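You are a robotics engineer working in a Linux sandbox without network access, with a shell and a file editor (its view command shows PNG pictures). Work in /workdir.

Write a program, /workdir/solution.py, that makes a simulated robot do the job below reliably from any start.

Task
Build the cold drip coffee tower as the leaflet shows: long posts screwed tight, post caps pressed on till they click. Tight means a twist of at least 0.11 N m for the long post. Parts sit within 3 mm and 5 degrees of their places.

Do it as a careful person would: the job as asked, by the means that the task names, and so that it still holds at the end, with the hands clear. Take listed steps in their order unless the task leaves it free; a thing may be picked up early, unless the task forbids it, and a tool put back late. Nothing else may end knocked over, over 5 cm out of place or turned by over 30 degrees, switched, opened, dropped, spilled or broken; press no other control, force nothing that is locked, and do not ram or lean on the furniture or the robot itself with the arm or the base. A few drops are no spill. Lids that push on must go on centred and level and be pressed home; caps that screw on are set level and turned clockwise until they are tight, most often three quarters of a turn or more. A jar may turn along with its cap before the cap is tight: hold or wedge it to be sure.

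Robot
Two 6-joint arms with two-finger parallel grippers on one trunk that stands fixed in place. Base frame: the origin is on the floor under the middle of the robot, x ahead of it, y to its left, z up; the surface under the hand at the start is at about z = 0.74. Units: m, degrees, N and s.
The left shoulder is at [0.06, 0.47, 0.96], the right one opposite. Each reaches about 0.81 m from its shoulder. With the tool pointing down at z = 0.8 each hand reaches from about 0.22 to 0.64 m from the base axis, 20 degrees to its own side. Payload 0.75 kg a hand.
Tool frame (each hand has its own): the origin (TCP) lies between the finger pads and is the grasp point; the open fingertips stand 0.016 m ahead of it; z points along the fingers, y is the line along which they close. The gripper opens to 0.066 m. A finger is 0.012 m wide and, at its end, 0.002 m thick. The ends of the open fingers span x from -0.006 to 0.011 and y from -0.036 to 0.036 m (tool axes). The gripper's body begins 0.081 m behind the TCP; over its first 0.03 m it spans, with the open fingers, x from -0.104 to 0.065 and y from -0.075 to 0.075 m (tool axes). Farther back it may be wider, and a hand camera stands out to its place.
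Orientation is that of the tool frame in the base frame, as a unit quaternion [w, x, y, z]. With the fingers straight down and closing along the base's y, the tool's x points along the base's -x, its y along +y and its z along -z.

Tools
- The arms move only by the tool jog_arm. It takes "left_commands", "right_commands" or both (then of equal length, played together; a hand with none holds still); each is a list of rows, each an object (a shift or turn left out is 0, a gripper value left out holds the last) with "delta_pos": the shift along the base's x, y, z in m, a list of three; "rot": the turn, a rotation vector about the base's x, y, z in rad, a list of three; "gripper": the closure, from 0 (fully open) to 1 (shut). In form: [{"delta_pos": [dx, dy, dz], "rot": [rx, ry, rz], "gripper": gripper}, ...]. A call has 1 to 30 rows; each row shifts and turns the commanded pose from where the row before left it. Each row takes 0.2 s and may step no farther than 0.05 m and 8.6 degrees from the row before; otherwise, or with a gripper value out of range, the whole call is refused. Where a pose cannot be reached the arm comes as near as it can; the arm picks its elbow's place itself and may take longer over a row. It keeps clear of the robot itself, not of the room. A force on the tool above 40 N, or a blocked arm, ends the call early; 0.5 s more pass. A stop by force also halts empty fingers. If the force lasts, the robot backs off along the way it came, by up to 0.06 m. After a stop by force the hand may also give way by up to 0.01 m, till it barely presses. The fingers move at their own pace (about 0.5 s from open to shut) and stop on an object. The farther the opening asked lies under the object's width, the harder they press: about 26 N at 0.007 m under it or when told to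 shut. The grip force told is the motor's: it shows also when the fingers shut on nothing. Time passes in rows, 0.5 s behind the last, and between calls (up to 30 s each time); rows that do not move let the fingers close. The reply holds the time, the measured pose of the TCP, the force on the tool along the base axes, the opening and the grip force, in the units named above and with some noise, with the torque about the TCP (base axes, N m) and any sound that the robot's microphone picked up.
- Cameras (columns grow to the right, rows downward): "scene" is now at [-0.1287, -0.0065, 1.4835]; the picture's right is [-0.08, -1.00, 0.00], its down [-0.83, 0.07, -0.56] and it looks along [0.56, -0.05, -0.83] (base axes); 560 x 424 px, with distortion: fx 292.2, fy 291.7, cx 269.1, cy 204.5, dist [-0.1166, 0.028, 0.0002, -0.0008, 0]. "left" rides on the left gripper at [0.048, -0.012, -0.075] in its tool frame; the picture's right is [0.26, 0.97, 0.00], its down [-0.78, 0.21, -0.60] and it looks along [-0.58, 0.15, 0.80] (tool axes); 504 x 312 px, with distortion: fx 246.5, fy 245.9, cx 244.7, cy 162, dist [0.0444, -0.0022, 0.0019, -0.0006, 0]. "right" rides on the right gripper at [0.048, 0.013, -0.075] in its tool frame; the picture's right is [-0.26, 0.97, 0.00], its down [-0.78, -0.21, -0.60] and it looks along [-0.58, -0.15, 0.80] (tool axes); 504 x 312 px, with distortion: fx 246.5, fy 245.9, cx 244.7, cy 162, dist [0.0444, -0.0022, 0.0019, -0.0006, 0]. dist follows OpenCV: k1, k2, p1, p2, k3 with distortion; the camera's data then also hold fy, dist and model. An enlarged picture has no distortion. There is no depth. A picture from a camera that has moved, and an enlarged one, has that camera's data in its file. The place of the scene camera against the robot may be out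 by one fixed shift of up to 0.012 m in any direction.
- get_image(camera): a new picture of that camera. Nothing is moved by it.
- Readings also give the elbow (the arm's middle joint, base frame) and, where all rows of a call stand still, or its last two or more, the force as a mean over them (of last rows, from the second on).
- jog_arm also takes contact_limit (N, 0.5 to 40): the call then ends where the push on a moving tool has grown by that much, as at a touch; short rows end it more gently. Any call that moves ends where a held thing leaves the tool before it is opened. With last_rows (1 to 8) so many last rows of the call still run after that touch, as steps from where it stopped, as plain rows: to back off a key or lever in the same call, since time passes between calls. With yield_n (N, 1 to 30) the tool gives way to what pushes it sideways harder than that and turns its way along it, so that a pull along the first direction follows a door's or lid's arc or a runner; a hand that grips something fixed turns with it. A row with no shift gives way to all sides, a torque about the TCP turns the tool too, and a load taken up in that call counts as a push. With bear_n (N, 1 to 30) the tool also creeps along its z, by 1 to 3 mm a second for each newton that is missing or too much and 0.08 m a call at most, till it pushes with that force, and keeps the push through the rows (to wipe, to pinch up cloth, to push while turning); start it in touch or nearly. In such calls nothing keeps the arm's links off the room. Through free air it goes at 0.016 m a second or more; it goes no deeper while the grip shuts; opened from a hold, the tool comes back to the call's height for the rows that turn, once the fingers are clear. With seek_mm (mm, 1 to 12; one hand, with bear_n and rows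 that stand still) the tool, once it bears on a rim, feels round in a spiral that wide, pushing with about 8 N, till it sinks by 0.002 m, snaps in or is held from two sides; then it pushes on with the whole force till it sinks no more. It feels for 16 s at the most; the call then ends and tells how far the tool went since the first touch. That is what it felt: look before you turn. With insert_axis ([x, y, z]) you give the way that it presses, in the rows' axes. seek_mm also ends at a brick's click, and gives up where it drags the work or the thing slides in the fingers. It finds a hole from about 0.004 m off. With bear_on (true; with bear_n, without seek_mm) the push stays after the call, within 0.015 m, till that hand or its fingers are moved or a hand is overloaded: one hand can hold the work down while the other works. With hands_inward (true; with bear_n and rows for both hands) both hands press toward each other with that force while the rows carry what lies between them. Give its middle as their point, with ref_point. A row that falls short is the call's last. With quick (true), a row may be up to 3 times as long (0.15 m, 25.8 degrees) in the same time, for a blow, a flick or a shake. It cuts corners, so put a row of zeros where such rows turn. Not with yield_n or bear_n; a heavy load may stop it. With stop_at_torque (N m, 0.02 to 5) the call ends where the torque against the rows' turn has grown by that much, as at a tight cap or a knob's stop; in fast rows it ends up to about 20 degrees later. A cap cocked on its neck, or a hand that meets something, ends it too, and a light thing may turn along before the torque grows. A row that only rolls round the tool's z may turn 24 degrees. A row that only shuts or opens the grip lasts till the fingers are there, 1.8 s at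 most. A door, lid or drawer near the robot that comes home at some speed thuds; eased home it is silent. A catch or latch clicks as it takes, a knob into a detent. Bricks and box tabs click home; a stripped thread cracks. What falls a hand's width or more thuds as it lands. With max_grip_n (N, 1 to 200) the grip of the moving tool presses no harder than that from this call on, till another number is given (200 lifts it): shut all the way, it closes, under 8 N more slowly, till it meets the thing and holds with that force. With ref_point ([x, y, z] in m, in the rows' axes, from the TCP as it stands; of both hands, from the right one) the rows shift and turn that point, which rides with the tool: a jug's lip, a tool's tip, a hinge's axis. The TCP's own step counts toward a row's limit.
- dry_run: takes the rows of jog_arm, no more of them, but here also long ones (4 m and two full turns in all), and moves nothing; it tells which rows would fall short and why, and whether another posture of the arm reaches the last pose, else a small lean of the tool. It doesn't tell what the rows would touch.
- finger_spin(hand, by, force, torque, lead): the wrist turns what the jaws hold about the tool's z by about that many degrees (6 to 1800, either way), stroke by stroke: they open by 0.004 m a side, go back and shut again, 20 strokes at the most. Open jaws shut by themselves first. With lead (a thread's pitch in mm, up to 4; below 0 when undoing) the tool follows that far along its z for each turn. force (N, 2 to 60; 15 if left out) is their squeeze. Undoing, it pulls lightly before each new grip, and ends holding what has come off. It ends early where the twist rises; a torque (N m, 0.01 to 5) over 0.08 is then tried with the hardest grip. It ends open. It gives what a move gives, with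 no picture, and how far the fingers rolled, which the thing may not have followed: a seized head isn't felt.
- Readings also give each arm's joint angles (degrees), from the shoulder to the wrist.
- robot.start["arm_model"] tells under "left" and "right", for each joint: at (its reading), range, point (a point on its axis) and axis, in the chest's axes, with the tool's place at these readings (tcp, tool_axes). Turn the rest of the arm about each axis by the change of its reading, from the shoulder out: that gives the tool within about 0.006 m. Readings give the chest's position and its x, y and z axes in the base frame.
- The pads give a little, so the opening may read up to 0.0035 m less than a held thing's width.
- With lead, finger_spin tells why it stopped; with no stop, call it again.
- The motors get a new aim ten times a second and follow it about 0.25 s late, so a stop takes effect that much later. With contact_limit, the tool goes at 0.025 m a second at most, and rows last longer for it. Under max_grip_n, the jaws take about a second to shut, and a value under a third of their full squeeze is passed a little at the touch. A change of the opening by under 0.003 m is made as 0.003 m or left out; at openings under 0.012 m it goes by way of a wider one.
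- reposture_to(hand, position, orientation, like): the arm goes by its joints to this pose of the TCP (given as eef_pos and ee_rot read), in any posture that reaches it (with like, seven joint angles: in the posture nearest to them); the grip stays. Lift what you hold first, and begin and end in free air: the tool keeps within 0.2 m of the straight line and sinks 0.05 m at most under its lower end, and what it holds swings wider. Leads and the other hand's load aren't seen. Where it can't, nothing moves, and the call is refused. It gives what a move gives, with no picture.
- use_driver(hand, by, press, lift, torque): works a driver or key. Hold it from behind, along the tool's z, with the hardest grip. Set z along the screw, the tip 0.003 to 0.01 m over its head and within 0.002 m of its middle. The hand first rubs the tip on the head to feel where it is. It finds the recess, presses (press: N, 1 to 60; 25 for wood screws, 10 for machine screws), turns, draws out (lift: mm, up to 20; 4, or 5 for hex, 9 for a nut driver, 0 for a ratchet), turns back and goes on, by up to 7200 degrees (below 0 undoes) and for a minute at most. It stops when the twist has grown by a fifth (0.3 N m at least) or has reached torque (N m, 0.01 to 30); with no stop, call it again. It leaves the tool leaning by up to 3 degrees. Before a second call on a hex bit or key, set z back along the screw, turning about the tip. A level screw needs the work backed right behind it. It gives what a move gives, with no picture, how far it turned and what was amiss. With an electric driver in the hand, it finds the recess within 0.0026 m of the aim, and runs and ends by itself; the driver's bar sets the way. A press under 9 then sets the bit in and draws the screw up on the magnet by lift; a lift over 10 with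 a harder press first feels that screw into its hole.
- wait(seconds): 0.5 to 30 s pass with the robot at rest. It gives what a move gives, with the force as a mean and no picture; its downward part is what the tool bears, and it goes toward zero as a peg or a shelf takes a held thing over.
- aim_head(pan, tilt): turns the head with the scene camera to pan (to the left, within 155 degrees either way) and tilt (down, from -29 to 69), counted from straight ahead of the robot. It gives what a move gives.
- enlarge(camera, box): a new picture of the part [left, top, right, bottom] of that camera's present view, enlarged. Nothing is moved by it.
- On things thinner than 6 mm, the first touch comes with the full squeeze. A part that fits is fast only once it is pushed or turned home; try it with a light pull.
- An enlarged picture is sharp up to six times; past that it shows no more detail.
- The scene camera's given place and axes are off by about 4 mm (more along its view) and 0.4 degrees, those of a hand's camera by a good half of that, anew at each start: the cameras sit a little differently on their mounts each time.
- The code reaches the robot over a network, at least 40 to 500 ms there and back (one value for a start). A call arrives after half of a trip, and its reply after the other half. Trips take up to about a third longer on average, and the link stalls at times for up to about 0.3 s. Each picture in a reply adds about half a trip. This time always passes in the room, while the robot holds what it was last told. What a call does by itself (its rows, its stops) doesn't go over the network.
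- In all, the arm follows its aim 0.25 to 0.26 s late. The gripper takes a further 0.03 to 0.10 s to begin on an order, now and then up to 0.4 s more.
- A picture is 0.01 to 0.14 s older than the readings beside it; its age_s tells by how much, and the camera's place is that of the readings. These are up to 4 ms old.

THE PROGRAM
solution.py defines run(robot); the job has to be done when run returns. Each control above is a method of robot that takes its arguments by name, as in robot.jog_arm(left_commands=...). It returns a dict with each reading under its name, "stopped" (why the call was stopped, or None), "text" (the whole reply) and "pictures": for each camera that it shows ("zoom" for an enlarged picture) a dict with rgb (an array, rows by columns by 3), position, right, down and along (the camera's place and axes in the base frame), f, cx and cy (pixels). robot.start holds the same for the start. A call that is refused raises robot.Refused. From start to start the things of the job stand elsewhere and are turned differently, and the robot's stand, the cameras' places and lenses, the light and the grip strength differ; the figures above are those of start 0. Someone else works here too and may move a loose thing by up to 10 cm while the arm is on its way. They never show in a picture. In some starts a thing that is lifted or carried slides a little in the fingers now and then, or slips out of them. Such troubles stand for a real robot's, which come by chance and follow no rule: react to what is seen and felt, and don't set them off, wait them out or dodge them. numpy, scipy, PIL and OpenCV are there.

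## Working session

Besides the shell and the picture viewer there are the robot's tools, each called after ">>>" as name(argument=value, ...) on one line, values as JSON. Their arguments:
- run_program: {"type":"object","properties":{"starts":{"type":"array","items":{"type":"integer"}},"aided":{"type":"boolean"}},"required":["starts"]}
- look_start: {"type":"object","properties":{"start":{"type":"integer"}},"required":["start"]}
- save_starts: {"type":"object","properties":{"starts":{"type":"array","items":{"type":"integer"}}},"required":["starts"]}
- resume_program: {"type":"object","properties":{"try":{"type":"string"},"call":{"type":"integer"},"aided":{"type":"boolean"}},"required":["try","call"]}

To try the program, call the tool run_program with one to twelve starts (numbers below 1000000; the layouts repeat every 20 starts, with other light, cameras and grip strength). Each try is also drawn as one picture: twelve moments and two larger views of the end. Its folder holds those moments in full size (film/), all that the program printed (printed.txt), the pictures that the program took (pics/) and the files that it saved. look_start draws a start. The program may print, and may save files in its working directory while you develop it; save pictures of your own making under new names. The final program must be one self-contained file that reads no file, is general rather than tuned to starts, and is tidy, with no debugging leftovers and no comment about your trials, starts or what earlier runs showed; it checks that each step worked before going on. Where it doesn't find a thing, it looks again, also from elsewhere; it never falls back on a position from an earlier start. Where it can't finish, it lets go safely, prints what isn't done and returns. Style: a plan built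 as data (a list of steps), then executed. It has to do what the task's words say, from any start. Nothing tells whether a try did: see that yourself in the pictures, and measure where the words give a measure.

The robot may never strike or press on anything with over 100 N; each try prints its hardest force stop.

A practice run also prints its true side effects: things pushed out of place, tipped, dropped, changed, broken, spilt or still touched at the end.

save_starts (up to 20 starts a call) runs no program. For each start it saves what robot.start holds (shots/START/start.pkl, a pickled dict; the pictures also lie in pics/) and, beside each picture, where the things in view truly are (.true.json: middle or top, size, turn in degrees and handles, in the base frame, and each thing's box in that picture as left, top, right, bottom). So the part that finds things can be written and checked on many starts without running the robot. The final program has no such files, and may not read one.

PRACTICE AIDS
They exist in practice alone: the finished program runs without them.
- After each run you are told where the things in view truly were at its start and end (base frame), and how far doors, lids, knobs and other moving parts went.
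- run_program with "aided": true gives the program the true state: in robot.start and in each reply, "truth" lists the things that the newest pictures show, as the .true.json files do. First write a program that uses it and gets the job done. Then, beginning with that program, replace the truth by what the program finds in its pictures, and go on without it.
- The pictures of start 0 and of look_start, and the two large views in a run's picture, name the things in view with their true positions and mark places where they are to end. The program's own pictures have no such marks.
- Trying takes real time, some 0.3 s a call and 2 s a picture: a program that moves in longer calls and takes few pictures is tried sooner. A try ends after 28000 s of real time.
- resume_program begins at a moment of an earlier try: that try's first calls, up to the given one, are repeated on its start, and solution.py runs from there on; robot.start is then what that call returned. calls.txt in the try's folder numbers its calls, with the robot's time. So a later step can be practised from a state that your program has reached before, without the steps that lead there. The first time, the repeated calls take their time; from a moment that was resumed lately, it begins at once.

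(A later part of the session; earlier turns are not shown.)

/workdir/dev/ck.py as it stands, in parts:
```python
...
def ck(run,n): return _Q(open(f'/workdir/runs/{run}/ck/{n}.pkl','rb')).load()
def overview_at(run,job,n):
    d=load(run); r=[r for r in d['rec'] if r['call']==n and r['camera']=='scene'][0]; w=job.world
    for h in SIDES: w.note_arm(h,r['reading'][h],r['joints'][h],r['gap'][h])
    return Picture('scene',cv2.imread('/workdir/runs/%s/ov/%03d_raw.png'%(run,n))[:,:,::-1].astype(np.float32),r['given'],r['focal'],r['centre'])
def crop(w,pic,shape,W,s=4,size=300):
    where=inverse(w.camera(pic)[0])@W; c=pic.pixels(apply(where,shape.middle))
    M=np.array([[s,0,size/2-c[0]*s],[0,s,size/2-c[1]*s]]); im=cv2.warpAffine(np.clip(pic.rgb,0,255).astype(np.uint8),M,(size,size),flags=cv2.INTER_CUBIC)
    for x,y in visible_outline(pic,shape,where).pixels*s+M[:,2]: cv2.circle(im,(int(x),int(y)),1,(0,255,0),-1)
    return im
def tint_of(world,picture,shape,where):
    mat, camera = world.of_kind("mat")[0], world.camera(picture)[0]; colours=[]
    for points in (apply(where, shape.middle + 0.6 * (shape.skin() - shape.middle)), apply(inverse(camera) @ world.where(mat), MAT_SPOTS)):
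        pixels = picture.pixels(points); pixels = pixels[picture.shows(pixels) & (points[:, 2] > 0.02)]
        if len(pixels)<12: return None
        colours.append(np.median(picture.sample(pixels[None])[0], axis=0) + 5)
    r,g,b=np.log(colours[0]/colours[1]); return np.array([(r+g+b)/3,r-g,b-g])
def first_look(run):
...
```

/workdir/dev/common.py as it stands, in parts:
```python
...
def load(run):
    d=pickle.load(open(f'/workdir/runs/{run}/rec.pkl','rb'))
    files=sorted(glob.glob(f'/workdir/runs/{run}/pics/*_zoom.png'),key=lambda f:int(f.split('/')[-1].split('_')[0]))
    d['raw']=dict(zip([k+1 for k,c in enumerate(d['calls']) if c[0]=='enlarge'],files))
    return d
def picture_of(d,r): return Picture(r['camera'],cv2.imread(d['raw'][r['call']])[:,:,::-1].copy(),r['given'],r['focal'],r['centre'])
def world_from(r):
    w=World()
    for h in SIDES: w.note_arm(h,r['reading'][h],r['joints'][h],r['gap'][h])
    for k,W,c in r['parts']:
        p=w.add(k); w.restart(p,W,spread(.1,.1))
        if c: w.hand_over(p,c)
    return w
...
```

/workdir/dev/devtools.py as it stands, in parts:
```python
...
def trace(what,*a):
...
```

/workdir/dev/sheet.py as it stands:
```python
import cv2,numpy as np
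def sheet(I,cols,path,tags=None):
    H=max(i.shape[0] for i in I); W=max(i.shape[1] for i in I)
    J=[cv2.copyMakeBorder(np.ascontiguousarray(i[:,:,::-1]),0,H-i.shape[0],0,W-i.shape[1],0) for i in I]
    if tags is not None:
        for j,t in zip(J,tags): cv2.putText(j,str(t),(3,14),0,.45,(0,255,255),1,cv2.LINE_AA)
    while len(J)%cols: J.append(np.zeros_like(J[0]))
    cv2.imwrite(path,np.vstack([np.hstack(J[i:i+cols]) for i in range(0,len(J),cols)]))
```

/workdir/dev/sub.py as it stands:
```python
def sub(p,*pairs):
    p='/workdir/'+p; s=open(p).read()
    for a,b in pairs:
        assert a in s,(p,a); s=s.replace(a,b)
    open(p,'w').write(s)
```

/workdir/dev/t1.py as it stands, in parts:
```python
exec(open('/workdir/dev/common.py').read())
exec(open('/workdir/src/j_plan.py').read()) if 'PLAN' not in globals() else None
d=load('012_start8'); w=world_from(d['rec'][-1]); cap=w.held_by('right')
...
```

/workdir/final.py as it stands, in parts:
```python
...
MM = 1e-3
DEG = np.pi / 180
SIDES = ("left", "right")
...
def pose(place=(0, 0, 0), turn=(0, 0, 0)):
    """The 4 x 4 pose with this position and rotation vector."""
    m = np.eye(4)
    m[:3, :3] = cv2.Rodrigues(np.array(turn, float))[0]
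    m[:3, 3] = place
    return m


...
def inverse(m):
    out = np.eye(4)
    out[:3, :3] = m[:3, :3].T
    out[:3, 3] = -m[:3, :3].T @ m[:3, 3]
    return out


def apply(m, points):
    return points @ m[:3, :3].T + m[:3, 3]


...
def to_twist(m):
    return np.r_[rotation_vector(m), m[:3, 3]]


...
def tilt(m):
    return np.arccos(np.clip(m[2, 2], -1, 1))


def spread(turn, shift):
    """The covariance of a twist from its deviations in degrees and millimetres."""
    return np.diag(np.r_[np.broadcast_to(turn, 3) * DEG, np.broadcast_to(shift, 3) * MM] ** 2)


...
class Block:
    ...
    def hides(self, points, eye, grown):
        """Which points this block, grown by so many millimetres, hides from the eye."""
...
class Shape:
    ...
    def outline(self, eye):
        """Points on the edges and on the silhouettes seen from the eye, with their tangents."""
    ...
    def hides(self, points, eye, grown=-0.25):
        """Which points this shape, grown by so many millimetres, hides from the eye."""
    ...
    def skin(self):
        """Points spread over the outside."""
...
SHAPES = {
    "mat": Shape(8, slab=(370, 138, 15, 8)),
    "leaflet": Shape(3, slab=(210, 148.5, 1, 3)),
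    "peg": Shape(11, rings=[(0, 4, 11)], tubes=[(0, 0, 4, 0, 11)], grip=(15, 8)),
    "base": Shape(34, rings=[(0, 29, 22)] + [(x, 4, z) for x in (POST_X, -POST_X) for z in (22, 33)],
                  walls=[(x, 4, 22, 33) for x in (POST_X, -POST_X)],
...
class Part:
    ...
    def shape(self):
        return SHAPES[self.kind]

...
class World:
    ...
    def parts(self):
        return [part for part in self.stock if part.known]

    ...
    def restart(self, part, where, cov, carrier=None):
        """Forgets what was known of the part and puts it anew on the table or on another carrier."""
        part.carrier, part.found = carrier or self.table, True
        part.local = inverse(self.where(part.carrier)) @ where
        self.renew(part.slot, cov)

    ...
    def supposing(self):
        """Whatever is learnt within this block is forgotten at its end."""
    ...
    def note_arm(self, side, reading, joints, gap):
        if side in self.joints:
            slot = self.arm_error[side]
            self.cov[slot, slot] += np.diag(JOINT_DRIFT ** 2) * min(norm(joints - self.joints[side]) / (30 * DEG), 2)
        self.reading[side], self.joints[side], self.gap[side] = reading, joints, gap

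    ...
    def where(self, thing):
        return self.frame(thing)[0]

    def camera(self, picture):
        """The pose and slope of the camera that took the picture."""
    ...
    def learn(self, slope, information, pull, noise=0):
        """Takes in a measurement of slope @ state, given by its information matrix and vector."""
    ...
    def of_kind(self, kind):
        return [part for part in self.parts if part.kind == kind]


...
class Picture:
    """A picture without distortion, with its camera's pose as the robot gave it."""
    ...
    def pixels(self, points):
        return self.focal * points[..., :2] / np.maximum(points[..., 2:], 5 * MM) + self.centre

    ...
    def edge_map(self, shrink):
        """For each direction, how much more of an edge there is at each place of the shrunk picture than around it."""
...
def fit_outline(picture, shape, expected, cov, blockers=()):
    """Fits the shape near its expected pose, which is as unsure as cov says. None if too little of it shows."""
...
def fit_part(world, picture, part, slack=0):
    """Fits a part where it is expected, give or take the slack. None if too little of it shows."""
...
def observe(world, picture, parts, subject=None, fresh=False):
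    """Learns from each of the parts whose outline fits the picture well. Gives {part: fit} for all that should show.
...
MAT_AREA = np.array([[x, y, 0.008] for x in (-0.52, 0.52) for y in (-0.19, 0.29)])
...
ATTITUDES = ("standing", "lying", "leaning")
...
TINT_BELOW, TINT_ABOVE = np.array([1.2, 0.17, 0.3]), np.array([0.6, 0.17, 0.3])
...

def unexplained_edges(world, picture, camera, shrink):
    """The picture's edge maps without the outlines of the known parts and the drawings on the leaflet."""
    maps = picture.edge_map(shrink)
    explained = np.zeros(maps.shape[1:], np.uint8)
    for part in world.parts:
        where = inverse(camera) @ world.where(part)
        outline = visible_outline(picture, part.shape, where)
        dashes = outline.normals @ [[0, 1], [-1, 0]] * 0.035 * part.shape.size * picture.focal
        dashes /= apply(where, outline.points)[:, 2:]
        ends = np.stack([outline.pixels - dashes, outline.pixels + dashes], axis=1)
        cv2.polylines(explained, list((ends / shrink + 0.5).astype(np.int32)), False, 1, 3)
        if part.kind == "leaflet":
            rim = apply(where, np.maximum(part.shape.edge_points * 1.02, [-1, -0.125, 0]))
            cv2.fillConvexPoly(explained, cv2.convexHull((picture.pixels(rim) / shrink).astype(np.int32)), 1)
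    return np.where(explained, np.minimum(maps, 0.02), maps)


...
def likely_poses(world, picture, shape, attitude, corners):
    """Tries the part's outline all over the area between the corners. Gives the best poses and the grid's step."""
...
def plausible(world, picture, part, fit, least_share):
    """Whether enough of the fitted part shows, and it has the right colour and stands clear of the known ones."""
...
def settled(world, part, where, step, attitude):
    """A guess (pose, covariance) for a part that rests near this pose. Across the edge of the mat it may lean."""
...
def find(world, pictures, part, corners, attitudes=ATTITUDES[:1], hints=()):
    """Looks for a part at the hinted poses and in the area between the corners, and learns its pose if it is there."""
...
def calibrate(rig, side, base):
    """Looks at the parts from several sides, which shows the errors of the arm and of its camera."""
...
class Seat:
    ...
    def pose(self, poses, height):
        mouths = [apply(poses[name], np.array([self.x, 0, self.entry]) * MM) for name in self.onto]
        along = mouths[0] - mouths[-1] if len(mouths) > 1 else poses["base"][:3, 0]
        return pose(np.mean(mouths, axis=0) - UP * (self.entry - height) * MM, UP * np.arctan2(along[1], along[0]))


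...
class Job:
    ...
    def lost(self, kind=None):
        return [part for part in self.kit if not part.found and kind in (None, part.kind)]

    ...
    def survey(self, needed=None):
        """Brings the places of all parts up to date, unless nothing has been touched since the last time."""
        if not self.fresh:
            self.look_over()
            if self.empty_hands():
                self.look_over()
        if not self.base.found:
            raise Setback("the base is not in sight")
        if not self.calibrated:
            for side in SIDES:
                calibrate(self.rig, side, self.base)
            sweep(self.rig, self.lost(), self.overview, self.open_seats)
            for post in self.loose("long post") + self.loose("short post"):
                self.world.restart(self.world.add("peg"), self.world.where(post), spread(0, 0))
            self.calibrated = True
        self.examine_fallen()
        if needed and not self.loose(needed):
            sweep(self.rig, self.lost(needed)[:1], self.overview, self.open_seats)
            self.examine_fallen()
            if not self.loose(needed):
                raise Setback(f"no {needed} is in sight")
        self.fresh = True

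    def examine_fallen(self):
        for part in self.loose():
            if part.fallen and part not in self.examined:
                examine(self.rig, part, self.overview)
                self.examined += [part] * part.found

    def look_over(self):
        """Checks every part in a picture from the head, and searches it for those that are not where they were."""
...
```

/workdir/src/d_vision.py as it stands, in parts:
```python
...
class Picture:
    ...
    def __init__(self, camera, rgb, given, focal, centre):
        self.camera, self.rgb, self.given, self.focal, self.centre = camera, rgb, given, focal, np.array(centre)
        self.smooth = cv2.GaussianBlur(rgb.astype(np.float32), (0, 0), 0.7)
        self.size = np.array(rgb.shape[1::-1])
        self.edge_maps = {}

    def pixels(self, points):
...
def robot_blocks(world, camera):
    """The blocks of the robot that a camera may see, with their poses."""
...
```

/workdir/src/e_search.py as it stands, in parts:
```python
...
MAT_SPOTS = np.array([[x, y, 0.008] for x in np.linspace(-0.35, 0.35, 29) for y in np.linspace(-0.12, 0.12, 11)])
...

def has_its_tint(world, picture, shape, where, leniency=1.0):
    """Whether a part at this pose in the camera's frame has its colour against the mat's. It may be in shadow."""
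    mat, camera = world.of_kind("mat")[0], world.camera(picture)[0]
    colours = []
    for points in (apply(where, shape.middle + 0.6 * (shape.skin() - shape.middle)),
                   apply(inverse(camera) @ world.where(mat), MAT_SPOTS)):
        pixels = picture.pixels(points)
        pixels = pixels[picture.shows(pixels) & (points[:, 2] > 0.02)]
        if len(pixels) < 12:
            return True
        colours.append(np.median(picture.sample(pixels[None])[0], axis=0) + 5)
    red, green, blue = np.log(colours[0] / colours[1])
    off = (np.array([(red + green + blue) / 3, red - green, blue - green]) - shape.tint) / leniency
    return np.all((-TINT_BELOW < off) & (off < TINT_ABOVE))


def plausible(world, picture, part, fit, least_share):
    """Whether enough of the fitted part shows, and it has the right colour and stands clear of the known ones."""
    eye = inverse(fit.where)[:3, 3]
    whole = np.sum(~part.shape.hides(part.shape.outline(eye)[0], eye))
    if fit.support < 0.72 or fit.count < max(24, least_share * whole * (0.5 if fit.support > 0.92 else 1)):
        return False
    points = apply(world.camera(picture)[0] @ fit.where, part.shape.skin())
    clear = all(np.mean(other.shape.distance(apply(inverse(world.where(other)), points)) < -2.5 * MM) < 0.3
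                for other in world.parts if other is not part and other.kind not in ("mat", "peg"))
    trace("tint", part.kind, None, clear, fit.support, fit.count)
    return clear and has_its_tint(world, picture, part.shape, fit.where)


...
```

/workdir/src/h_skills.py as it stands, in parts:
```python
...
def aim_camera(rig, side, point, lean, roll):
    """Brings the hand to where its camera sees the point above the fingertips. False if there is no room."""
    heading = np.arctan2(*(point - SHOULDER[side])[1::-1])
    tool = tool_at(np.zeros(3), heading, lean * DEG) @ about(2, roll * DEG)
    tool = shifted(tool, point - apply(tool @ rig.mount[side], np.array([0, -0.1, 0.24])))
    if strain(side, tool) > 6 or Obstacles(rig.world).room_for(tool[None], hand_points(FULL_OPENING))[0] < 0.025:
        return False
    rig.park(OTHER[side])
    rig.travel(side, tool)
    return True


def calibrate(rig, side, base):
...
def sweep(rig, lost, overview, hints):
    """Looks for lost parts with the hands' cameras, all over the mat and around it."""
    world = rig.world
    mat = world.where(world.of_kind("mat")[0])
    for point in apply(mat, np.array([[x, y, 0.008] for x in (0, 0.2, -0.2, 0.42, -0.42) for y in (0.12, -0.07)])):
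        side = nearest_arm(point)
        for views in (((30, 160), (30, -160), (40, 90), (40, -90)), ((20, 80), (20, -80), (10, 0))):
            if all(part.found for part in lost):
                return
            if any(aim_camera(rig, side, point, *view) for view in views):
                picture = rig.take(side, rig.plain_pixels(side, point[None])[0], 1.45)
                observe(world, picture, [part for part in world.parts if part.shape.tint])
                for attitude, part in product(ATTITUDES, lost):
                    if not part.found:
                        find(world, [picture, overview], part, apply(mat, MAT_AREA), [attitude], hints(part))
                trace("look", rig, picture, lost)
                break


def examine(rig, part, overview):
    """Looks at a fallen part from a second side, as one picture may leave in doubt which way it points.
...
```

View /workdir/pics/a.png

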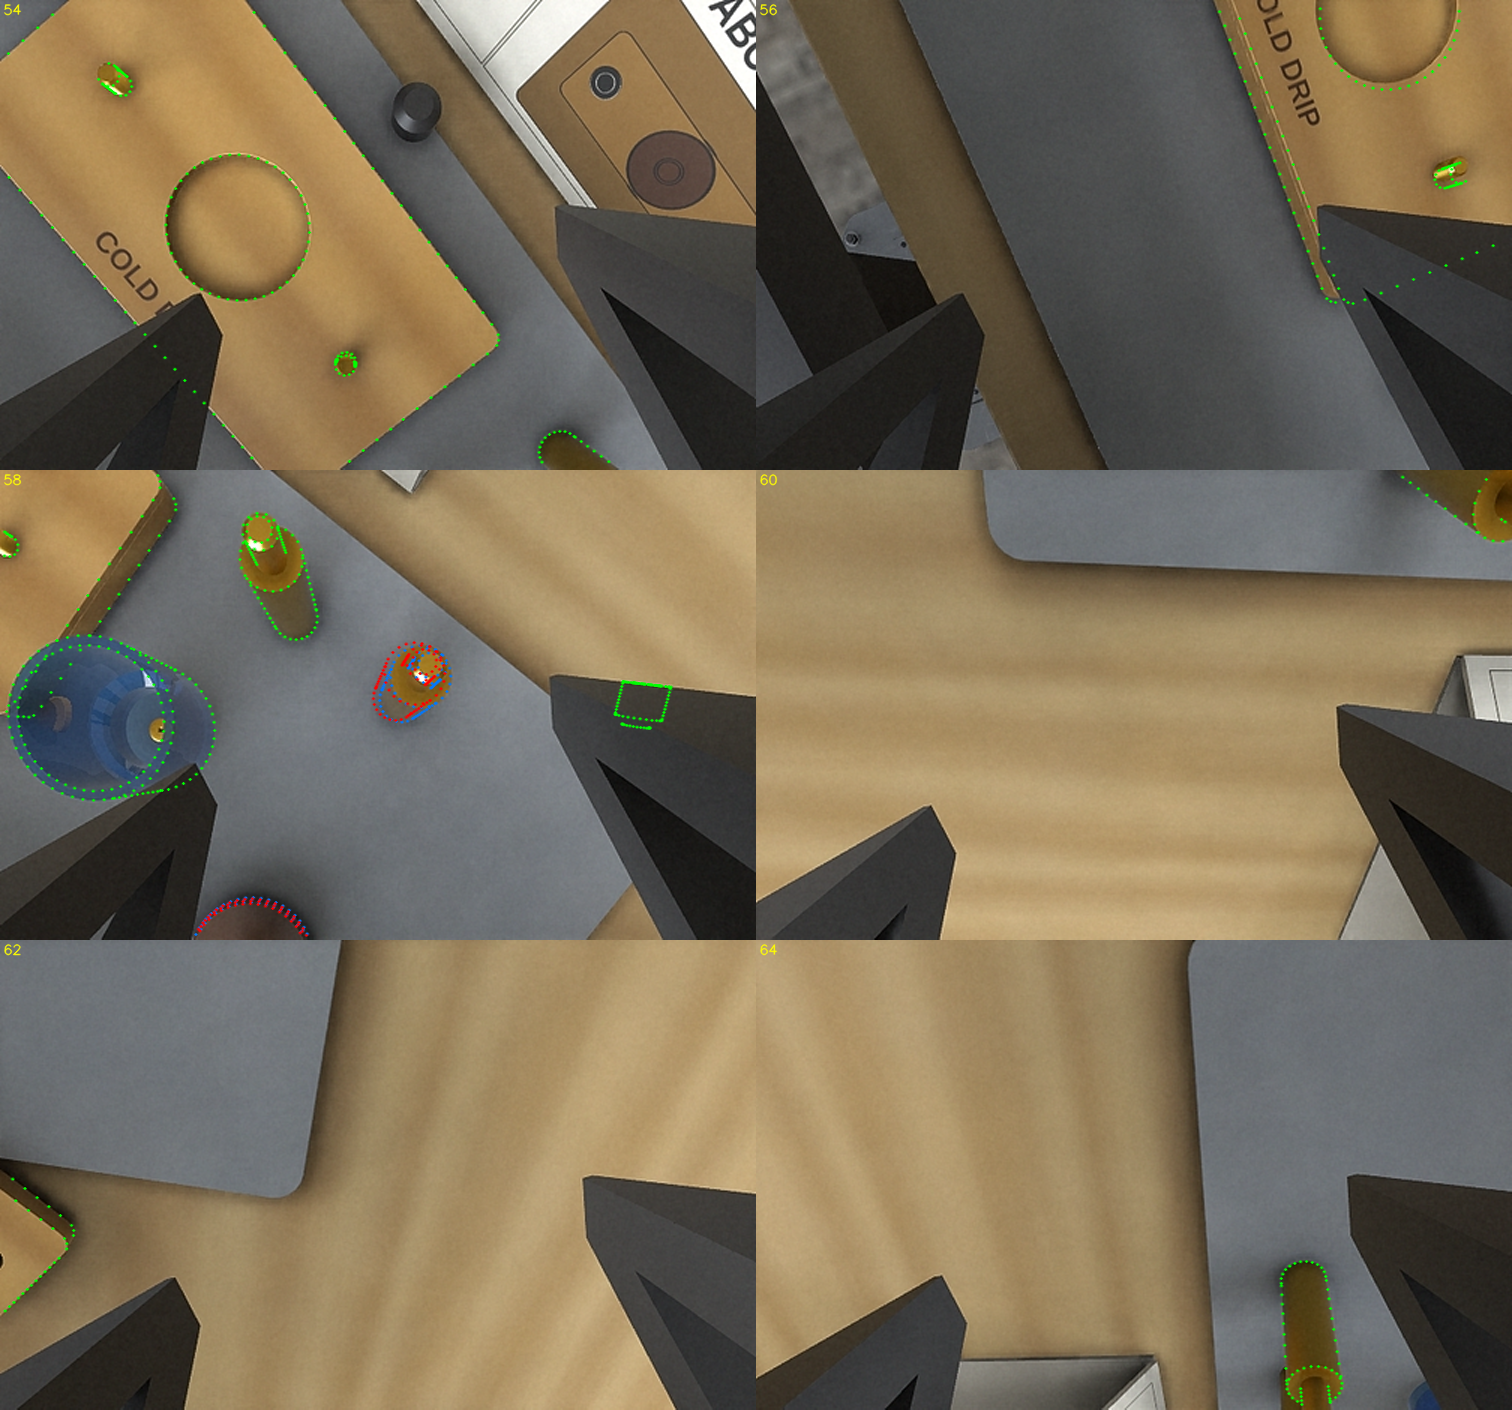

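```bash
cd /workdir; ls runs/029_start120/ck; cat dev/common.py | cut -c1-250; cat > dev/t30.py <<'E'
exec(open('/workdir/dev/ck.py').read())
run='029_start120'; job=ck(run,71); w=job.world; d=load(run)
ov=overview_at(run,job,13)
n=int(sys.argv[1]); r=[r for r in d['rec'] if r['call']==n][0]
for h in SIDES: w.note_arm(h,r['reading'][h],r['joints'][h],r['gap'][h])
pic=picture_of(d,r)
observe(w,pic,[p for p in w.parts if p.shape.tint])
cap=job.lost('cap')[0]; mat=w.where(w.of_kind('mat')[0]); area=apply(mat,MAT_AREA)
I=[]
for att in ATTITUDES:
    poses,step=likely_poses(w,pic,cap.shape,att,area)
    for W in poses[:5]:
        with w.supposing():
            g=settled(w,cap,W,step,att); w.restart(cap,*g); f=fit_part(w,pic,cap)
            s=f'{att} {np.round(apply(W,cap.shape.middle)/MM)} tilt {tilt(W)/DEG:.0f}->{tilt(g[0])/DEG:.0f} '
            if f:
                s+=f'first {f.support:.2f}/{f.count}/{f.surprise:.1f} good {f.good} plaus {plausible(w,pic,cap,f,.5)} tint {np.round(tint_of(w,pic,cap.shape,f.where),2)}'
                if f.good:
                    w.learn(f.slope,f.information,f.pull,f.noise); f2=fit_part(w,ov,cap)
                    if f2: s+=f' ov {f2.support:.2f}/{f2.count}/{f2.surprise:.1f} bad {f2.bad}'
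                    I+=[crop(w,pic,cap.shape,w.where(cap)),crop(w,ov,cap.shape,w.where(cap))]
            print(s)
        cap.found=False
if I: sheet(I[:12],6,'/workdir/pics/a.png',list(map(str,range(12))))
E
OMP_NUM_THREADS=1 python3 dev/t30.py 54
```

```text
110.pkl
2.pkl
71.pkl
import sys,pickle,time,glob,json; sys.path.insert(0,'/workdir/dev')
from sheet import sheet
for _f in sorted(glob.glob('/workdir/src/[a-y]_*.py')): exec(compile(open(_f).read(),_f,'exec'))
from scipy.spatial.transform import Rotation as Ro
np.set_printoptions(precision=2,suppress=True,linewidth=220)
KIND={'drip tower base':'base','small carafe':'carafe','tower shelf':'shelf','wooden lid':'lid','post cap':'cap','grey drying mat':'mat','coffee tower leaflet':'leaflet'}
def rpose(r,h):
    w,x,y,z=r[h+'_ee_rot']; m=pose(r[h+'_eef_pos']); m[:3,:3]=Ro.from_quat([x,y,z,w]).as_matrix(); return m
def rj(r,h): return np.radians(np.array(r[h+'_joint angles'])[[0,1,3,4,5,6]])*([-1,1,1,-1,1,-1] if h=='left' else 1)
L=[]
def trace(what,*a):
    if what=="fit": L.append(a[1:])
def draw(pic,L):
    im=pic.rgb.copy(); im[pic.covered>0]//=2
    for part,fit,ok in L:
        for x,y in visible_outline(pic,part.shape,fit.where)[0]: cv2.circle(im,(int(x*16),int(y*16)),12,(0,255,0) if ok else (255,0,0),-1,cv2.LINE_AA,4)
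    return im
U=np.repeat([DEG,MM],3)
def load(run):
    d=pickle.load(open(f'/workdir/runs/{run}/rec.pkl','rb'))
    files=sorted(glob.glob(f'/workdir/runs/{run}/pics/*_zoom.png'),key=lambda f:int(f.split('/')[-1].split('_')[0]))
    d['raw']=dict(zip([k+1 for k,c in enumerate(d['calls']) if c[0]=='enlarge'],files))
    return d
def picture_of(d,r): return Picture(r['camera'],cv2.imread(d['raw'][r['call']])[:,:,::-1].copy(),r['given'],r['focal'],r['centre'])
def world_from(r):
    w=World()
    for h in SIDES: w.note_arm(h,r['reading'][h],r['joints'][h],r['gap'][h])
    for k,W,c in r['parts']:
        p=w.add(k); w.restart(p,W,spread(.1,.1))
        if c: w.hand_over(p,c)
    return w
def overview(run):
    d=pickle.load(open(f'/workdir/runs/{run}/overview.pkl','rb'))
    return Picture('scene',np.load(f'/workdir/runs/{run}/overview.npy').astype(np.float32),*d['over']),Picture('scene',*d['plain']),dTraceback (most recent call last):
  File "/workdir/dev/t30.py", line 2, in <module>
    run='029_start120'; job=ck(run,71); w=job.world; d=load(run)
                            ~~^^^^^^^^
  File "<string>", line 5, in ck
AttributeError: Can't get attribute 'Refused' on <module '__main__' from '/workdir/dev/t30.py'>
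```

```bash
cd /workdir; sed -i '1a class Refused(Exception): pass' dev/ck.py; head -4 dev/ck.py; OMP_NUM_THREADS=1 python3 dev/t30.py 54
```

```text
# load a checkpoint offline: job=ck('018_start12',788)
class Refused(Exception): pass
exec(open('/workdir/dev/common.py').read())
class _Q(pickle.Unpickler):
standing [516. -17. 760.] tilt 0->0 first 0.96/80/0.4 good True plaus False tint [-0.6  -0.15  0.29] ov 0.95/80/3.2 bad False
standing [507. -20. 760.] tilt 0->0 first 0.96/80/2.9 good True plaus False tint [-0.6  -0.15  0.29] ov 0.93/80/2.9 bad False
standing [521. -17. 749.] tilt 0->15 first 0.96/81/4.0 good True plaus False tint [-0.6  -0.15  0.29] ov 0.95/80/3.4 bad False
standing [ 538. -175.  749.] tilt 0->0 
standing [307.  -6. 760.] tilt 0->0 
lying [513. -17. 761.] tilt 135->134 first 0.00/81/3.3 good False plaus False tint [-0.6  -0.15  0.29]
lying [510. -20. 761.] tilt 135->134 first 0.00/89/2.4 good False plaus False tint [-0.6  -0.15  0.29]
lying [501. -23. 761.] tilt 135->135 first 0.00/91/0.3 good False plaus False tint [-0.4  -0.17  0.32]
lying [513. -20. 761.] tilt 135->134 first 0.71/81/4.3 good True plaus False tint [-0.6  -0.15  0.29] ov 0.51/82/2.3 bad True
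lying [510. -20. 760.] tilt 180->180 first 0.00/81/2.1 good False plaus False tint [-0.59 -0.16  0.29]
leaning [516. -17. 762.] tilt 110->110 first 0.00/88/1.8 good False plaus False tint [-0.59 -0.15  0.3 ]
leaning [513. -17. 762.] tilt 125->125 first 0.00/81/2.6 good False plaus False tint [-0.6  -0.15  0.29]
leaning [510. -17. 764.] tilt 40->40 first 0.78/80/2.4 good True plaus True tint [-0.6  -0.15  0.29] ov 0.47/81/3.1 bad True
leaning [513. -20. 762.] tilt 125->125 first 0.00/83/1.7 good False plaus False tint [-0.6  -0.15  0.29]
leaning [510. -20. 764.] tilt 60->60 first 0.75/78/1.4 good True plaus False tint [-0.6  -0.15  0.3 ] ov 0.53/81/2.9 bad True
```

```bash
cd /workdir; cat > dev/t31.py <<'E'
exec(open('/workdir/dev/ck.py').read())
run='029_start120'; job=ck(run,71); w=job.world; d=load(run)
ov=overview_at(run,job,13)
cap=job.lost('cap')[0]; mat=w.where(w.of_kind('mat')[0]); area=apply(mat,MAT_AREA)
W=pose([.516,-.017,.7505])
poses,step=likely_poses(w,ov,cap.shape,'standing',area)
print([tuple(np.round(P[:3,3]/MM).astype(int).tolist()) for P in poses])
cam=w.camera(ov)[0]; print('tint',tint_of(w,ov,cap.shape,inverse(cam)@W))
c=ov.pixels(apply(inverse(cam)@W,cap.shape.middle))
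m=unexplained_edges(w,ov,cam,2).max(axis=0); m0=ov.edge_map(2).max(axis=0)
def cr(im,s): 
    M=np.array([[4*s,0,200-c[0]*4],[0,4*s,200-c[1]*4]]); return cv2.warpAffine(im,M,(400,400))
I=[crop(w,ov,cap.shape,W,4,400)]+[np.dstack([cr(np.clip(x*600,0,255).astype(np.uint8),2)]*3) for x in (m0,m)]
sheet(I,3,'/workdir/pics/a.png',['ov','edges','unexplained'])
print(find(w,[ov],cap,area))
E
OMP_NUM_THREADS=1 python3 dev/t31.py
```

```text
[(307, -285, 750), (375, 469, 739), (414, 257, 750), (423, 243, 750), (304, -398, 739), (327, -417, 739), (341, -429, 739), (366, 460, 739), (214, -477, 739), (231, -384, 739), (211, -533, 739), (454, 412, 739), (222, -530, 739), (445, 409, 739)]
tint [-0.49 -0.01  0.08]
False
```

View /workdir/pics/a.png

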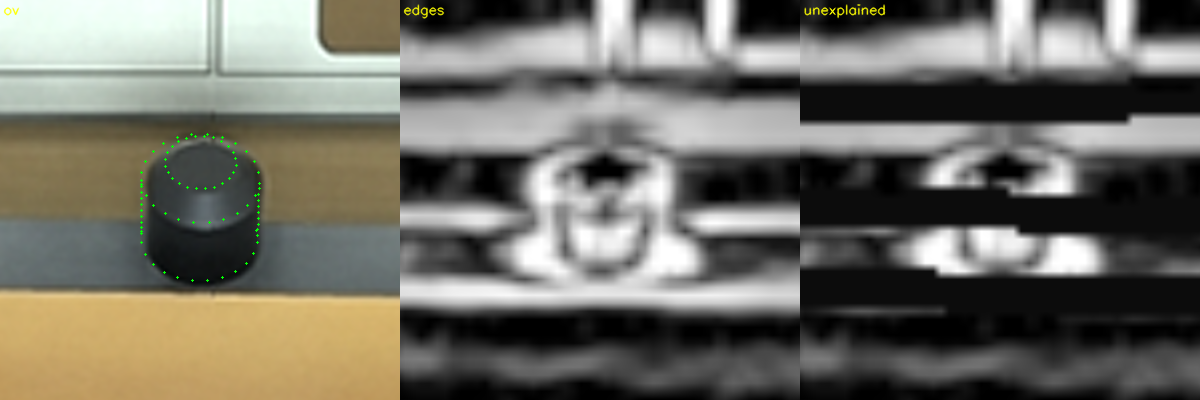

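```bash
cd /workdir; cat > /tmp/e.py <<'E'
exec(open('/workdir/dev/sub.py').read())
sub('src/d_vision.py',
('''        self.edge_maps = {}
''','''        self.edge_maps, self.mat_spots = {}, None
'''))
sub('src/e_search.py',
('''def has_its_tint(world, picture, shape, where, leniency=1.0):
    """Whether a part at this pose in the camera's frame has its colour against the mat's. It may be in shadow."""
    mat, camera = world.of_kind("mat")[0], world.camera(picture)[0]
    colours = []
    for points in (apply(where, shape.middle + 0.6 * (shape.skin() - shape.middle)),
                   apply(inverse(camera) @ world.where(mat), MAT_SPOTS)):
''','''def uncovered(points, camera, solids):
    """Those points of the camera's frame that none of the solids hides from it."""
    for solid, place in solids:
        into = inverse(place) @ camera
        points = points[~solid.hides(apply(into, points), into[:3, 3], grown=1.0)]
    return points


def has_its_tint(world, picture, shape, where, leniency=1.0):
    """Whether a part at this pose in the camera's frame has its colour against the mat's. It may be in shadow."""
    if picture.mat_spots is None:
        mat, camera = world.of_kind("mat")[0], world.camera(picture)[0]
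        solids = robot_blocks(world, picture.camera) + [(part.shape, world.where(part)) for part in world.parts
                                                        if part.shape.tint]
        picture.mat_spots = uncovered(apply(inverse(camera) @ world.where(mat), MAT_SPOTS), camera, solids)
    colours = []
    for points in (apply(where, shape.middle + 0.6 * (shape.skin() - shape.middle)), picture.mat_spots):
'''),
('''    """Whether enough of the fitted part shows, and it has the right colour and stands clear of the known ones."""
    eye = inverse(fit.where)[:3, 3]
''','''    """Whether enough of the fitted part shows, and it has the right colour and stands clear of the known ones.

    What lies behind a finger does not count, as the finger's own edges may pass for its outline."""
    camera, eye = world.camera(picture)[0], inverse(fit.where)[:3, 3]
'''),
('''        return False
    points = apply(world.camera(picture)[0] @ fit.where, part.shape.skin())
''','''        return False
    middle = apply(fit.where, part.shape.middle[None])
    if picture.camera in SIDES and not len(uncovered(middle, camera, robot_blocks(world, picture.camera))):
        return False
    points = apply(camera @ fit.where, part.shape.skin())
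'''))
sub('src/h_skills.py',
('''            if all(part.found for part in lost):
                return
''','''            missing = [part for part in lost if not part.found]
            if not missing:
                return
'''),
('''                for attitude, part in product(ATTITUDES, lost):
''','''                for attitude, part in product(ATTITUDES, missing):
'''),
('''                trace("look", rig, picture, lost)
''','''                trace("look", rig, picture, lost)
                for part in missing:
                    if part.found and part.fallen:
                        examine(rig, part, overview)
'''))
E
python3 /tmp/e.py; export OMP_NUM_THREADS=1; python3 dev/t30.py 54 | head -4 & python3 dev/t30.py 58 > /tmp/o58; wait; grep -c "plaus True" /tmp/o58; grep "good True" /tmp/o58; cat dev/t27.py; ls -d runs/02[2-6]_*/ov | wc -l
```

```text
standing [516. -17. 760.] tilt 0->0 first 0.96/80/0.4 good True plaus True tint [-0.6  -0.15  0.29] ov 0.95/80/3.2 bad False
standing [507. -20. 760.] tilt 0->0 first 0.96/80/2.9 good True plaus True tint [-0.6  -0.15  0.29] ov 0.93/80/2.9 bad False
standing [521. -17. 749.] tilt 0->15 first 0.96/81/4.0 good True plaus True tint [-0.6  -0.15  0.29] ov 0.95/80/3.4 bad False
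standing [ 538. -175.  749.] tilt 0->0 
0
lying [ 318. -152.  761.] tilt 90->90 first 1.00/24/2.2 good True plaus False tint [-0.63  0.08 -0.1 ] ov 0.00/77/0.1 bad True
leaning [ 318. -155.  762.] tilt 110->110 first 1.00/50/1.8 good True plaus False tint [-0.63  0.08 -0.09] ov 0.00/96/0.1 bad True
leaning [ 535. -333.  751.] tilt 110->110 first 1.00/50/1.4 good True plaus False tint [-0.59  0.07 -0.1 ]
# re-finds all parts in the first overview of runs
exec(open('/workdir/dev/ck.py').read())
import re
for run in sys.argv[1:]:
    n=sorted(int(f.split('/')[-1][:-4]) for f in glob.glob(f'/workdir/runs/{run}/ck/*.pkl'))[0]
    job=ck(run,n); w=job.world; d=load(run); k=min(int(f.split('/')[-1][:3]) for f in glob.glob(f'/workdir/runs/{run}/ov/*_raw.png')); pic=overview_at(run,job,k)
    r=[r for r in d['rec'] if r['call']==k][0]
    w.state[w.camera_error['scene']]=to_twist(inverse(r['given'])@r['cam']); w.cov[w.camera_error['scene'],w.camera_error['scene']]=spread(.1,1)
    for b in job.boards:
        for kind,W,c in r['parts']:
            if kind==b.kind: w.restart(b,W,spread(.2,1))
    job.rig.park=lambda s:None; job.rig.overview=lambda a:pic; job.examined=[]
    t=time.time(); job.look_over(); out=[]
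    for p in [job.base]+job.kit:
        if not p.found: out.append('LOST '+p.kind); continue
        W=w.where(p); m=apply(W,p.shape.middle); old=min([(norm(apply(V,p.shape.middle)-m),V[:3,2]@W[:3,2]) for kind,V,c in r['parts'] if kind==p.kind] or [(9,1)])
        if old[0]>.004 or old[1]<.99 or p.fallen: out.append('%s %s %s'%(p.kind,np.round(m/MM),W[:3,2]))
    print(run,'%.0fs'%(time.time()-t),out,flush=True)
19
```

```bash
cd /workdir; export OMP_NUM_THREADS=1; cat > dev/t32.py <<'E'
exec(open('/workdir/dev/ck.py').read())
from collections import Counter
C=Counter()
for run in sys.argv[1:]:
    d=load(run)
    for r in [r for r in d['rec'] if r['camera']!='scene' and r['focal']<520][::2]:
        if any(c for k,W,c in r['parts']) or r['call'] not in d['raw']: continue
        w=world_from(r); pic=picture_of(d,r)
        w.state[w.camera_error[r['camera']]]=to_twist(inverse(w.camera(pic)[0])@r['cam'])
        for k,where,sup,cnt,good in r['fits']:
            if k<0 or not good or cnt<50 or sup<.8: continue
            p=w.parts[k]; W=w.where(p)
            if not p.shape.tint or W[2,3]>.765: continue
            t=tint_of(w,pic,p.shape,where); old=t is None or np.all((-TINT_BELOW<t-p.shape.tint)&(t-p.shape.tint<TINT_ABOVE))
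            new=has_its_tint(w,pic,p.shape,where)
            hid=not len(uncovered(apply(where,p.shape.middle[None]),r['cam'],robot_blocks(w,pic.camera)))
            C[p.kind,'n']+=1; C[p.kind,'oldfail']+=not old; C[p.kind,'newfail']+=not new; C[p.kind,'hid']+=hid
for k in sorted({k for k,_ in C}): print(k,[(x,C[k,x]) for x in('n','oldfail','newfail','hid')])
E
R=$(ls -d runs/02[2-6]_*/ov | cut -d/ -f2 | grep -v 023); (python3 dev/t27.py $R > /tmp/o27 2>&1 &) ; python3 dev/t32.py $R; sleep 100; cat /tmp/o27 | cut -c1-200
```

```text
base [('n', 215), ('oldfail', 32), ('newfail', 10), ('hid', 18)]
cap [('n', 56), ('oldfail', 14), ('newfail', 4), ('hid', 1)]
carafe [('n', 30), ('oldfail', 2), ('newfail', 2), ('hid', 0)]
filter cup [('n', 40), ('oldfail', 3), ('newfail', 5), ('hid', 4)]
lid [('n', 20), ('oldfail', 7), ('newfail', 2), ('hid', 3)]
long post [('n', 52), ('oldfail', 1), ('newfail', 0), ('hid', 0)]
shelf [('n', 71), ('oldfail', 9), ('newfail', 3), ('hid', 5)]
short post [('n', 46), ('oldfail', 8), ('newfail', 0), ('hid', 2)]
stem filter [('n', 44), ('oldfail', 1), ('newfail', 0), ('hid', 7)]
water cup [('n', 58), ('oldfail', 16), ('newfail', 12), ('hid', 4)]
022_start35 25s ['filter cup [576. 282. 766.] [ 1.    0.06 -0.03]']
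022_start36 25s ['cap [545. -94. 751.] [ 0.55 -0.41 -0.72]']
022_start38 17s []
022_start52 24s ['cap [ 575. -267.  751.] [ 0.7   0.12 -0.7 ]']
```

```bash
cd /workdir; awk '{$1="";$2="";print}' runs/028_start124/calls.txt | sort | uniq -c; sleep 330; cat /tmp/o27 | cut -c1-200
```

```text
      1   s aim_head
    384   s enlarge
    454   s jog_arm
022_start35 25s ['filter cup [576. 282. 766.] [ 1.    0.06 -0.03]']
022_start36 25s ['cap [545. -94. 751.] [ 0.55 -0.41 -0.72]']
022_start38 17s []
022_start52 24s ['cap [ 575. -267.  751.] [ 0.7   0.12 -0.7 ]']
022_start56 23s ['cap [548. -98. 751.] [ 0.56 -0.41 -0.72]']
022_start72 23s ['cap [ 595. -268.  751.] [ 0.7   0.12 -0.7 ]']
024_start100 28s ['cap [234. 300. 758.] [ 0.9  -0.01  0.43]']
024_start101 18s []
024_start102 23s ['stem filter [621. 354. 752.] [ 0.98  0.09 -0.15]']
024_start103 19s []
024_start104 20s []
024_start105 19s []
024_start106 19s ['shelf [ 449. -528.  753.] [ 0.   -0.01  1.  ]', 'short post [ 481. -420.  793.] [ 0. -0.  1.]', 'short post [ 480. -360.  793.] [ 0. -0.  1.]', 'lid [ 409. -369.  762.] [ 0. -0.  1.
024_start107 18s ['long post [605. 135. 806.] [-0. -0.  1.]']
024_start108 18s []
024_start109 17s []
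026_start112 22s ['cap [ 581. -263.  751.] [ 0.69  0.11 -0.71]']
026_start116 24s ['cap [533. -76. 749.] [0.16 0.99 0.01]']
```

```bash
cd /workdir; export OMP_NUM_THREADS=1; rm -rf /tmp/old; mkdir -p /tmp/old; sed 's#/workdir/src/#/workdir/src_bak_027/#' dev/common.py > /tmp/old/common.py; sed 's#/workdir/dev/common.py#/tmp/old/common.py#' dev/ck.py > /tmp/old/ck.py; sed 's#/workdir/dev/ck.py#/tmp/old/ck.py#' dev/t27.py > /tmp/old/t27.py
python3 /tmp/old/t27.py 024_start100 026_start116 029_start120 | cut -c1-200 & python3 dev/t27.py 029_start120; cat > dev/t33.py <<'E'
exec(open('/workdir/dev/ck.py').read())
job,pic,r=first_look('024_start100'); job.look_over(); w=job.world
I=[]
for p in job.kit:
    if p.kind=='cap' and p.found:
        f=fit_part(w,pic,p); print(np.round(w.where(p)[:3,3]/MM),f.support,f.count,tint_of(w,pic,p.shape,f.where)); I.append(crop(w,pic,p.shape,w.where(p),3,400))
sheet(I,2,'/workdir/pics/a.png',['a','b'])
E
python3 dev/t33.py; wait
```

```text
029_start120 27s ['LOST cap']
[295. 102. 748.] 0.9095595 82 [-0.93  0.03  0.06]
[225. 300. 754.] 0.815062 111 [-0.26  0.17 -0.22]
024_start100 31s ['cap [234. 300. 758.] [ 0.9  -0.01  0.43]']
026_start116 25s ['cap [533. -76. 749.] [0.16 0.99 0.01]']
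029_start120 28s ['LOST cap']
```

View /workdir/pics/a.png

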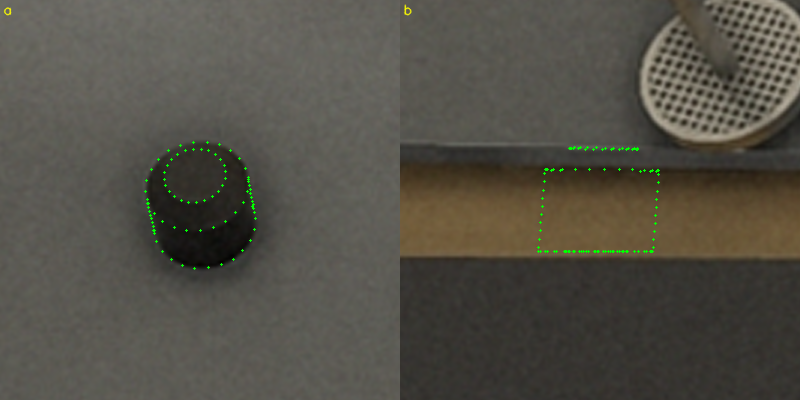

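```bash
cd /workdir; export OMP_NUM_THREADS=1; cat > dev/t34.py <<'E'
exec(open('/workdir/dev/ck.py').read())
from collections import defaultdict
C=defaultdict(list)
def iso(f): e=np.linalg.eigvalsh(f.information[3:,3:]); return e[1]/e[2]
for run in sys.argv[1:]:
    d=load(run)
    rs=[r for r in d['rec'] if r['focal']==1400][::3]+[r for r in d['rec'] if r['camera']!='scene' and r['focal']<520][::3]
    for r in rs:
        if r['call'] not in d['raw']: continue
        try: pic=picture_of(d,r) if r['focal']!=1400 else Picture('scene',cv2.imread('/workdir/runs/%s/ov/%03d_raw.png'%(run,r['call']))[:,:,::-1].astype(np.float32),r['given'],r['focal'],r['centre'])
        except Exception: continue
        for k,where,sup,cnt,good in r['fits']:
            if k<0 or not good or cnt<40 or sup<.75: continue
            kind,W,c=r['parts'][k]
            if not SHAPES[kind].tint or c: continue
            f=fit_outline(pic,SHAPES[kind],where,spread(.3,.2))
            if f and f.support>.72: C[kind,'fallen' if tilt(W)>.3 else 'up'].append(iso(f))
for k in sorted(C): print(k,len(C[k]),np.round(np.percentile(C[k],[0,2,10,50]),2))
E
cat >> dev/t33.py <<'E'
for p in job.kit:
    if p.kind=='cap' and p.found: e=np.linalg.eigvalsh(fit_part(w,pic,p).information[3:,3:]); print('iso',e[1]/e[2])
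E
python3 dev/t33.py | tail -2 & python3 dev/t34.py 022_start35 022_start36 022_start52 024_start100 024_start102 024_start107 026_start112 026_start116; wait
```

```text
('base', 'up') 77 [0.4  0.45 0.48 0.59]
('cap', 'fallen') 36 [0.19 0.23 0.49 0.61]
('cap', 'up') 118 [0.52 0.55 0.58 0.7 ]
('carafe', 'up') 31 [0.7  0.72 0.79 0.93]
('filter cup', 'fallen') 5 [0.15 0.17 0.29 0.54]
('filter cup', 'up') 61 [0.29 0.48 0.69 0.91]
('lid', 'up') 63 [0.27 0.58 0.66 0.82]
('long post', 'up') 98 [0.23 0.25 0.36 0.49]
('shelf', 'up') 116 [0.01 0.1  0.37 0.53]
('short post', 'up') 85 [0.43 0.43 0.48 0.52]
('stem filter', 'fallen') 5 [0.54 0.56 0.65 0.89]
('stem filter', 'up') 48 [0.28 0.29 0.55 0.76]
('water cup', 'up') 69 [0.43 0.51 0.7  0.81]
iso 0.602173907210173
iso 0.033546923843075005
```

```bash
cd /workdir; export OMP_NUM_THREADS=1; cat > /tmp/e.py <<'E'
exec(open('/workdir/dev/sub.py').read())
sub('src/e_search.py',
('''    What lies behind a finger does not count, as the finger's own edges may pass for its outline."""
''','''    Edges that all run one way, or those of a finger in front of it, may only pass for its outline."""
'''),
('''    middle = apply(fit.where, part.shape.middle[None])
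''','''    _, across, along = np.linalg.eigvalsh(fit.information[3:, 3:])
    if across < 0.08 * along:
        return False
    middle = apply(fit.where, part.shape.middle[None])
'''))
sub('src/j_plan.py',
('''                calibrate(self.rig, side, self.base)
''','''                calibrate(self.rig, side, self.base)
            self.examine_fallen()
'''))
E
python3 /tmp/e.py; grep -n "def plausible" -A22 src/e_search.py; grep -n "def sweep" -A24 src/h_skills.py; python3 dev/t27.py 024_start100 022_start35 024_start102 & python3 dev/t27.py 022_start36 026_start112; python3 dev/t30.py 54 | head -2; wait; python3 dev/final.py && cp final.py solution.py; md5sum solution.py; rm -rf src_bak_030; cp -r src src_bak_030
```

```text
161:def plausible(world, picture, part, fit, least_share):
162-    """Whether enough of the fitted part shows, and it has the right colour and stands clear of the known ones.
163-
164-    Edges that all run one way, or those of a finger in front of it, may only pass for its outline."""
165-    camera, eye = world.camera(picture)[0], inverse(fit.where)[:3, 3]
166-    whole = np.sum(~part.shape.hides(part.shape.outline(eye)[0], eye))
167-    if fit.support < 0.72 or fit.count < max(24, least_share * whole * (0.5 if fit.support > 0.92 else 1)):
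168-        return False
169-    _, across, along = np.linalg.eigvalsh(fit.information[3:, 3:])
170-    if across < 0.08 * along:
171-        return False
172-    middle = apply(fit.where, part.shape.middle[None])
173-    if picture.camera in SIDES and not len(uncovered(middle, camera, robot_blocks(world, picture.camera))):
174-        return False
175-    points = apply(camera @ fit.where, part.shape.skin())
176-    clear = all(np.mean(other.shape.distance(apply(inverse(world.where(other)), points)) < -2.5 * MM) < 0.3
177-                for other in world.parts if other is not part and other.kind not in ("mat", "peg"))
178-    trace("tint", part.kind, None, clear, fit.support, fit.count)
179-    return clear and has_its_tint(world, picture, part.shape, fit.where)
180-
181-
182-def settled(world, part, where, step, attitude):
183-    """A guess (pose, covariance) for a part that rests near this pose. Across the edge of the mat it may lean."""
37:def sweep(rig, lost, overview, hints):
38-    """Looks for lost parts with the hands' cameras, all over the mat and around it."""
39-    world = rig.world
40-    mat = world.where(world.of_kind("mat")[0])
41-    for point in apply(mat, np.array([[x, y, 0.008] for x in (0, 0.2, -0.2, 0.42, -0.42) for y in (0.12, -0.07)])):
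42-        side = nearest_arm(point)
43-        for views in (((30, 160), (30, -160), (40, 90), (40, -90)), ((20, 80), (20, -80), (10, 0))):
44-            missing = [part for part in lost if not part.found]
45-            if not missing:
46-                return
47-            if any(aim_camera(rig, side, point, *view) for view in views):
48-                picture = rig.take(side, rig.plain_pixels(side, point[None])[0], 1.45)
49-                observe(world, picture, [part for part in world.parts if part.shape.tint])
50-                for attitude, part in product(ATTITUDES, missing):
51-                    if not part.found:
52-                        find(world, [picture, overview], part, apply(mat, MAT_AREA), [attitude], hints(part))
53-                trace("look", rig, picture, lost)
54-                for part in missing:
55-                    if part.found and part.fallen:
56-                        examine(rig, part, overview)
57-                break
58-
59-
60-def examine(rig, part, overview):
61-    """Looks at a fallen part from a second side, as one picture may leave in doubt which way it points.
022_start36 24s ['cap [545. -94. 751.] [ 0.55 -0.41 -0.72]']
024_start100 29s ['LOST cap']
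026_start112 24s ['cap [ 581. -263.  751.] [ 0.69  0.11 -0.71]']
022_start35 24s ['filter cup [576. 282. 766.] [ 1.    0.06 -0.03]']
standing [516. -17. 760.] tilt 0->0 first 0.96/80/0.4 good True plaus True tint [-0.6  -0.15  0.29] ov 0.95/80/3.2 bad False
standing [507. -20. 760.] tilt 0->0 first 0.96/80/2.9 good True plaus True tint [-0.6  -0.15  0.29] ov 0.93/80/2.9 bad False
024_start102 24s ['stem filter [621. 354. 752.] [ 0.98  0.09 -0.15]']
2388 lines
unused ['_', '__init__', '__post_init__', '__str__', 'run']
undefined []
attrs only stored []
23cb6239c8f43eac6ccc0e01f6031bee  solution.py
```

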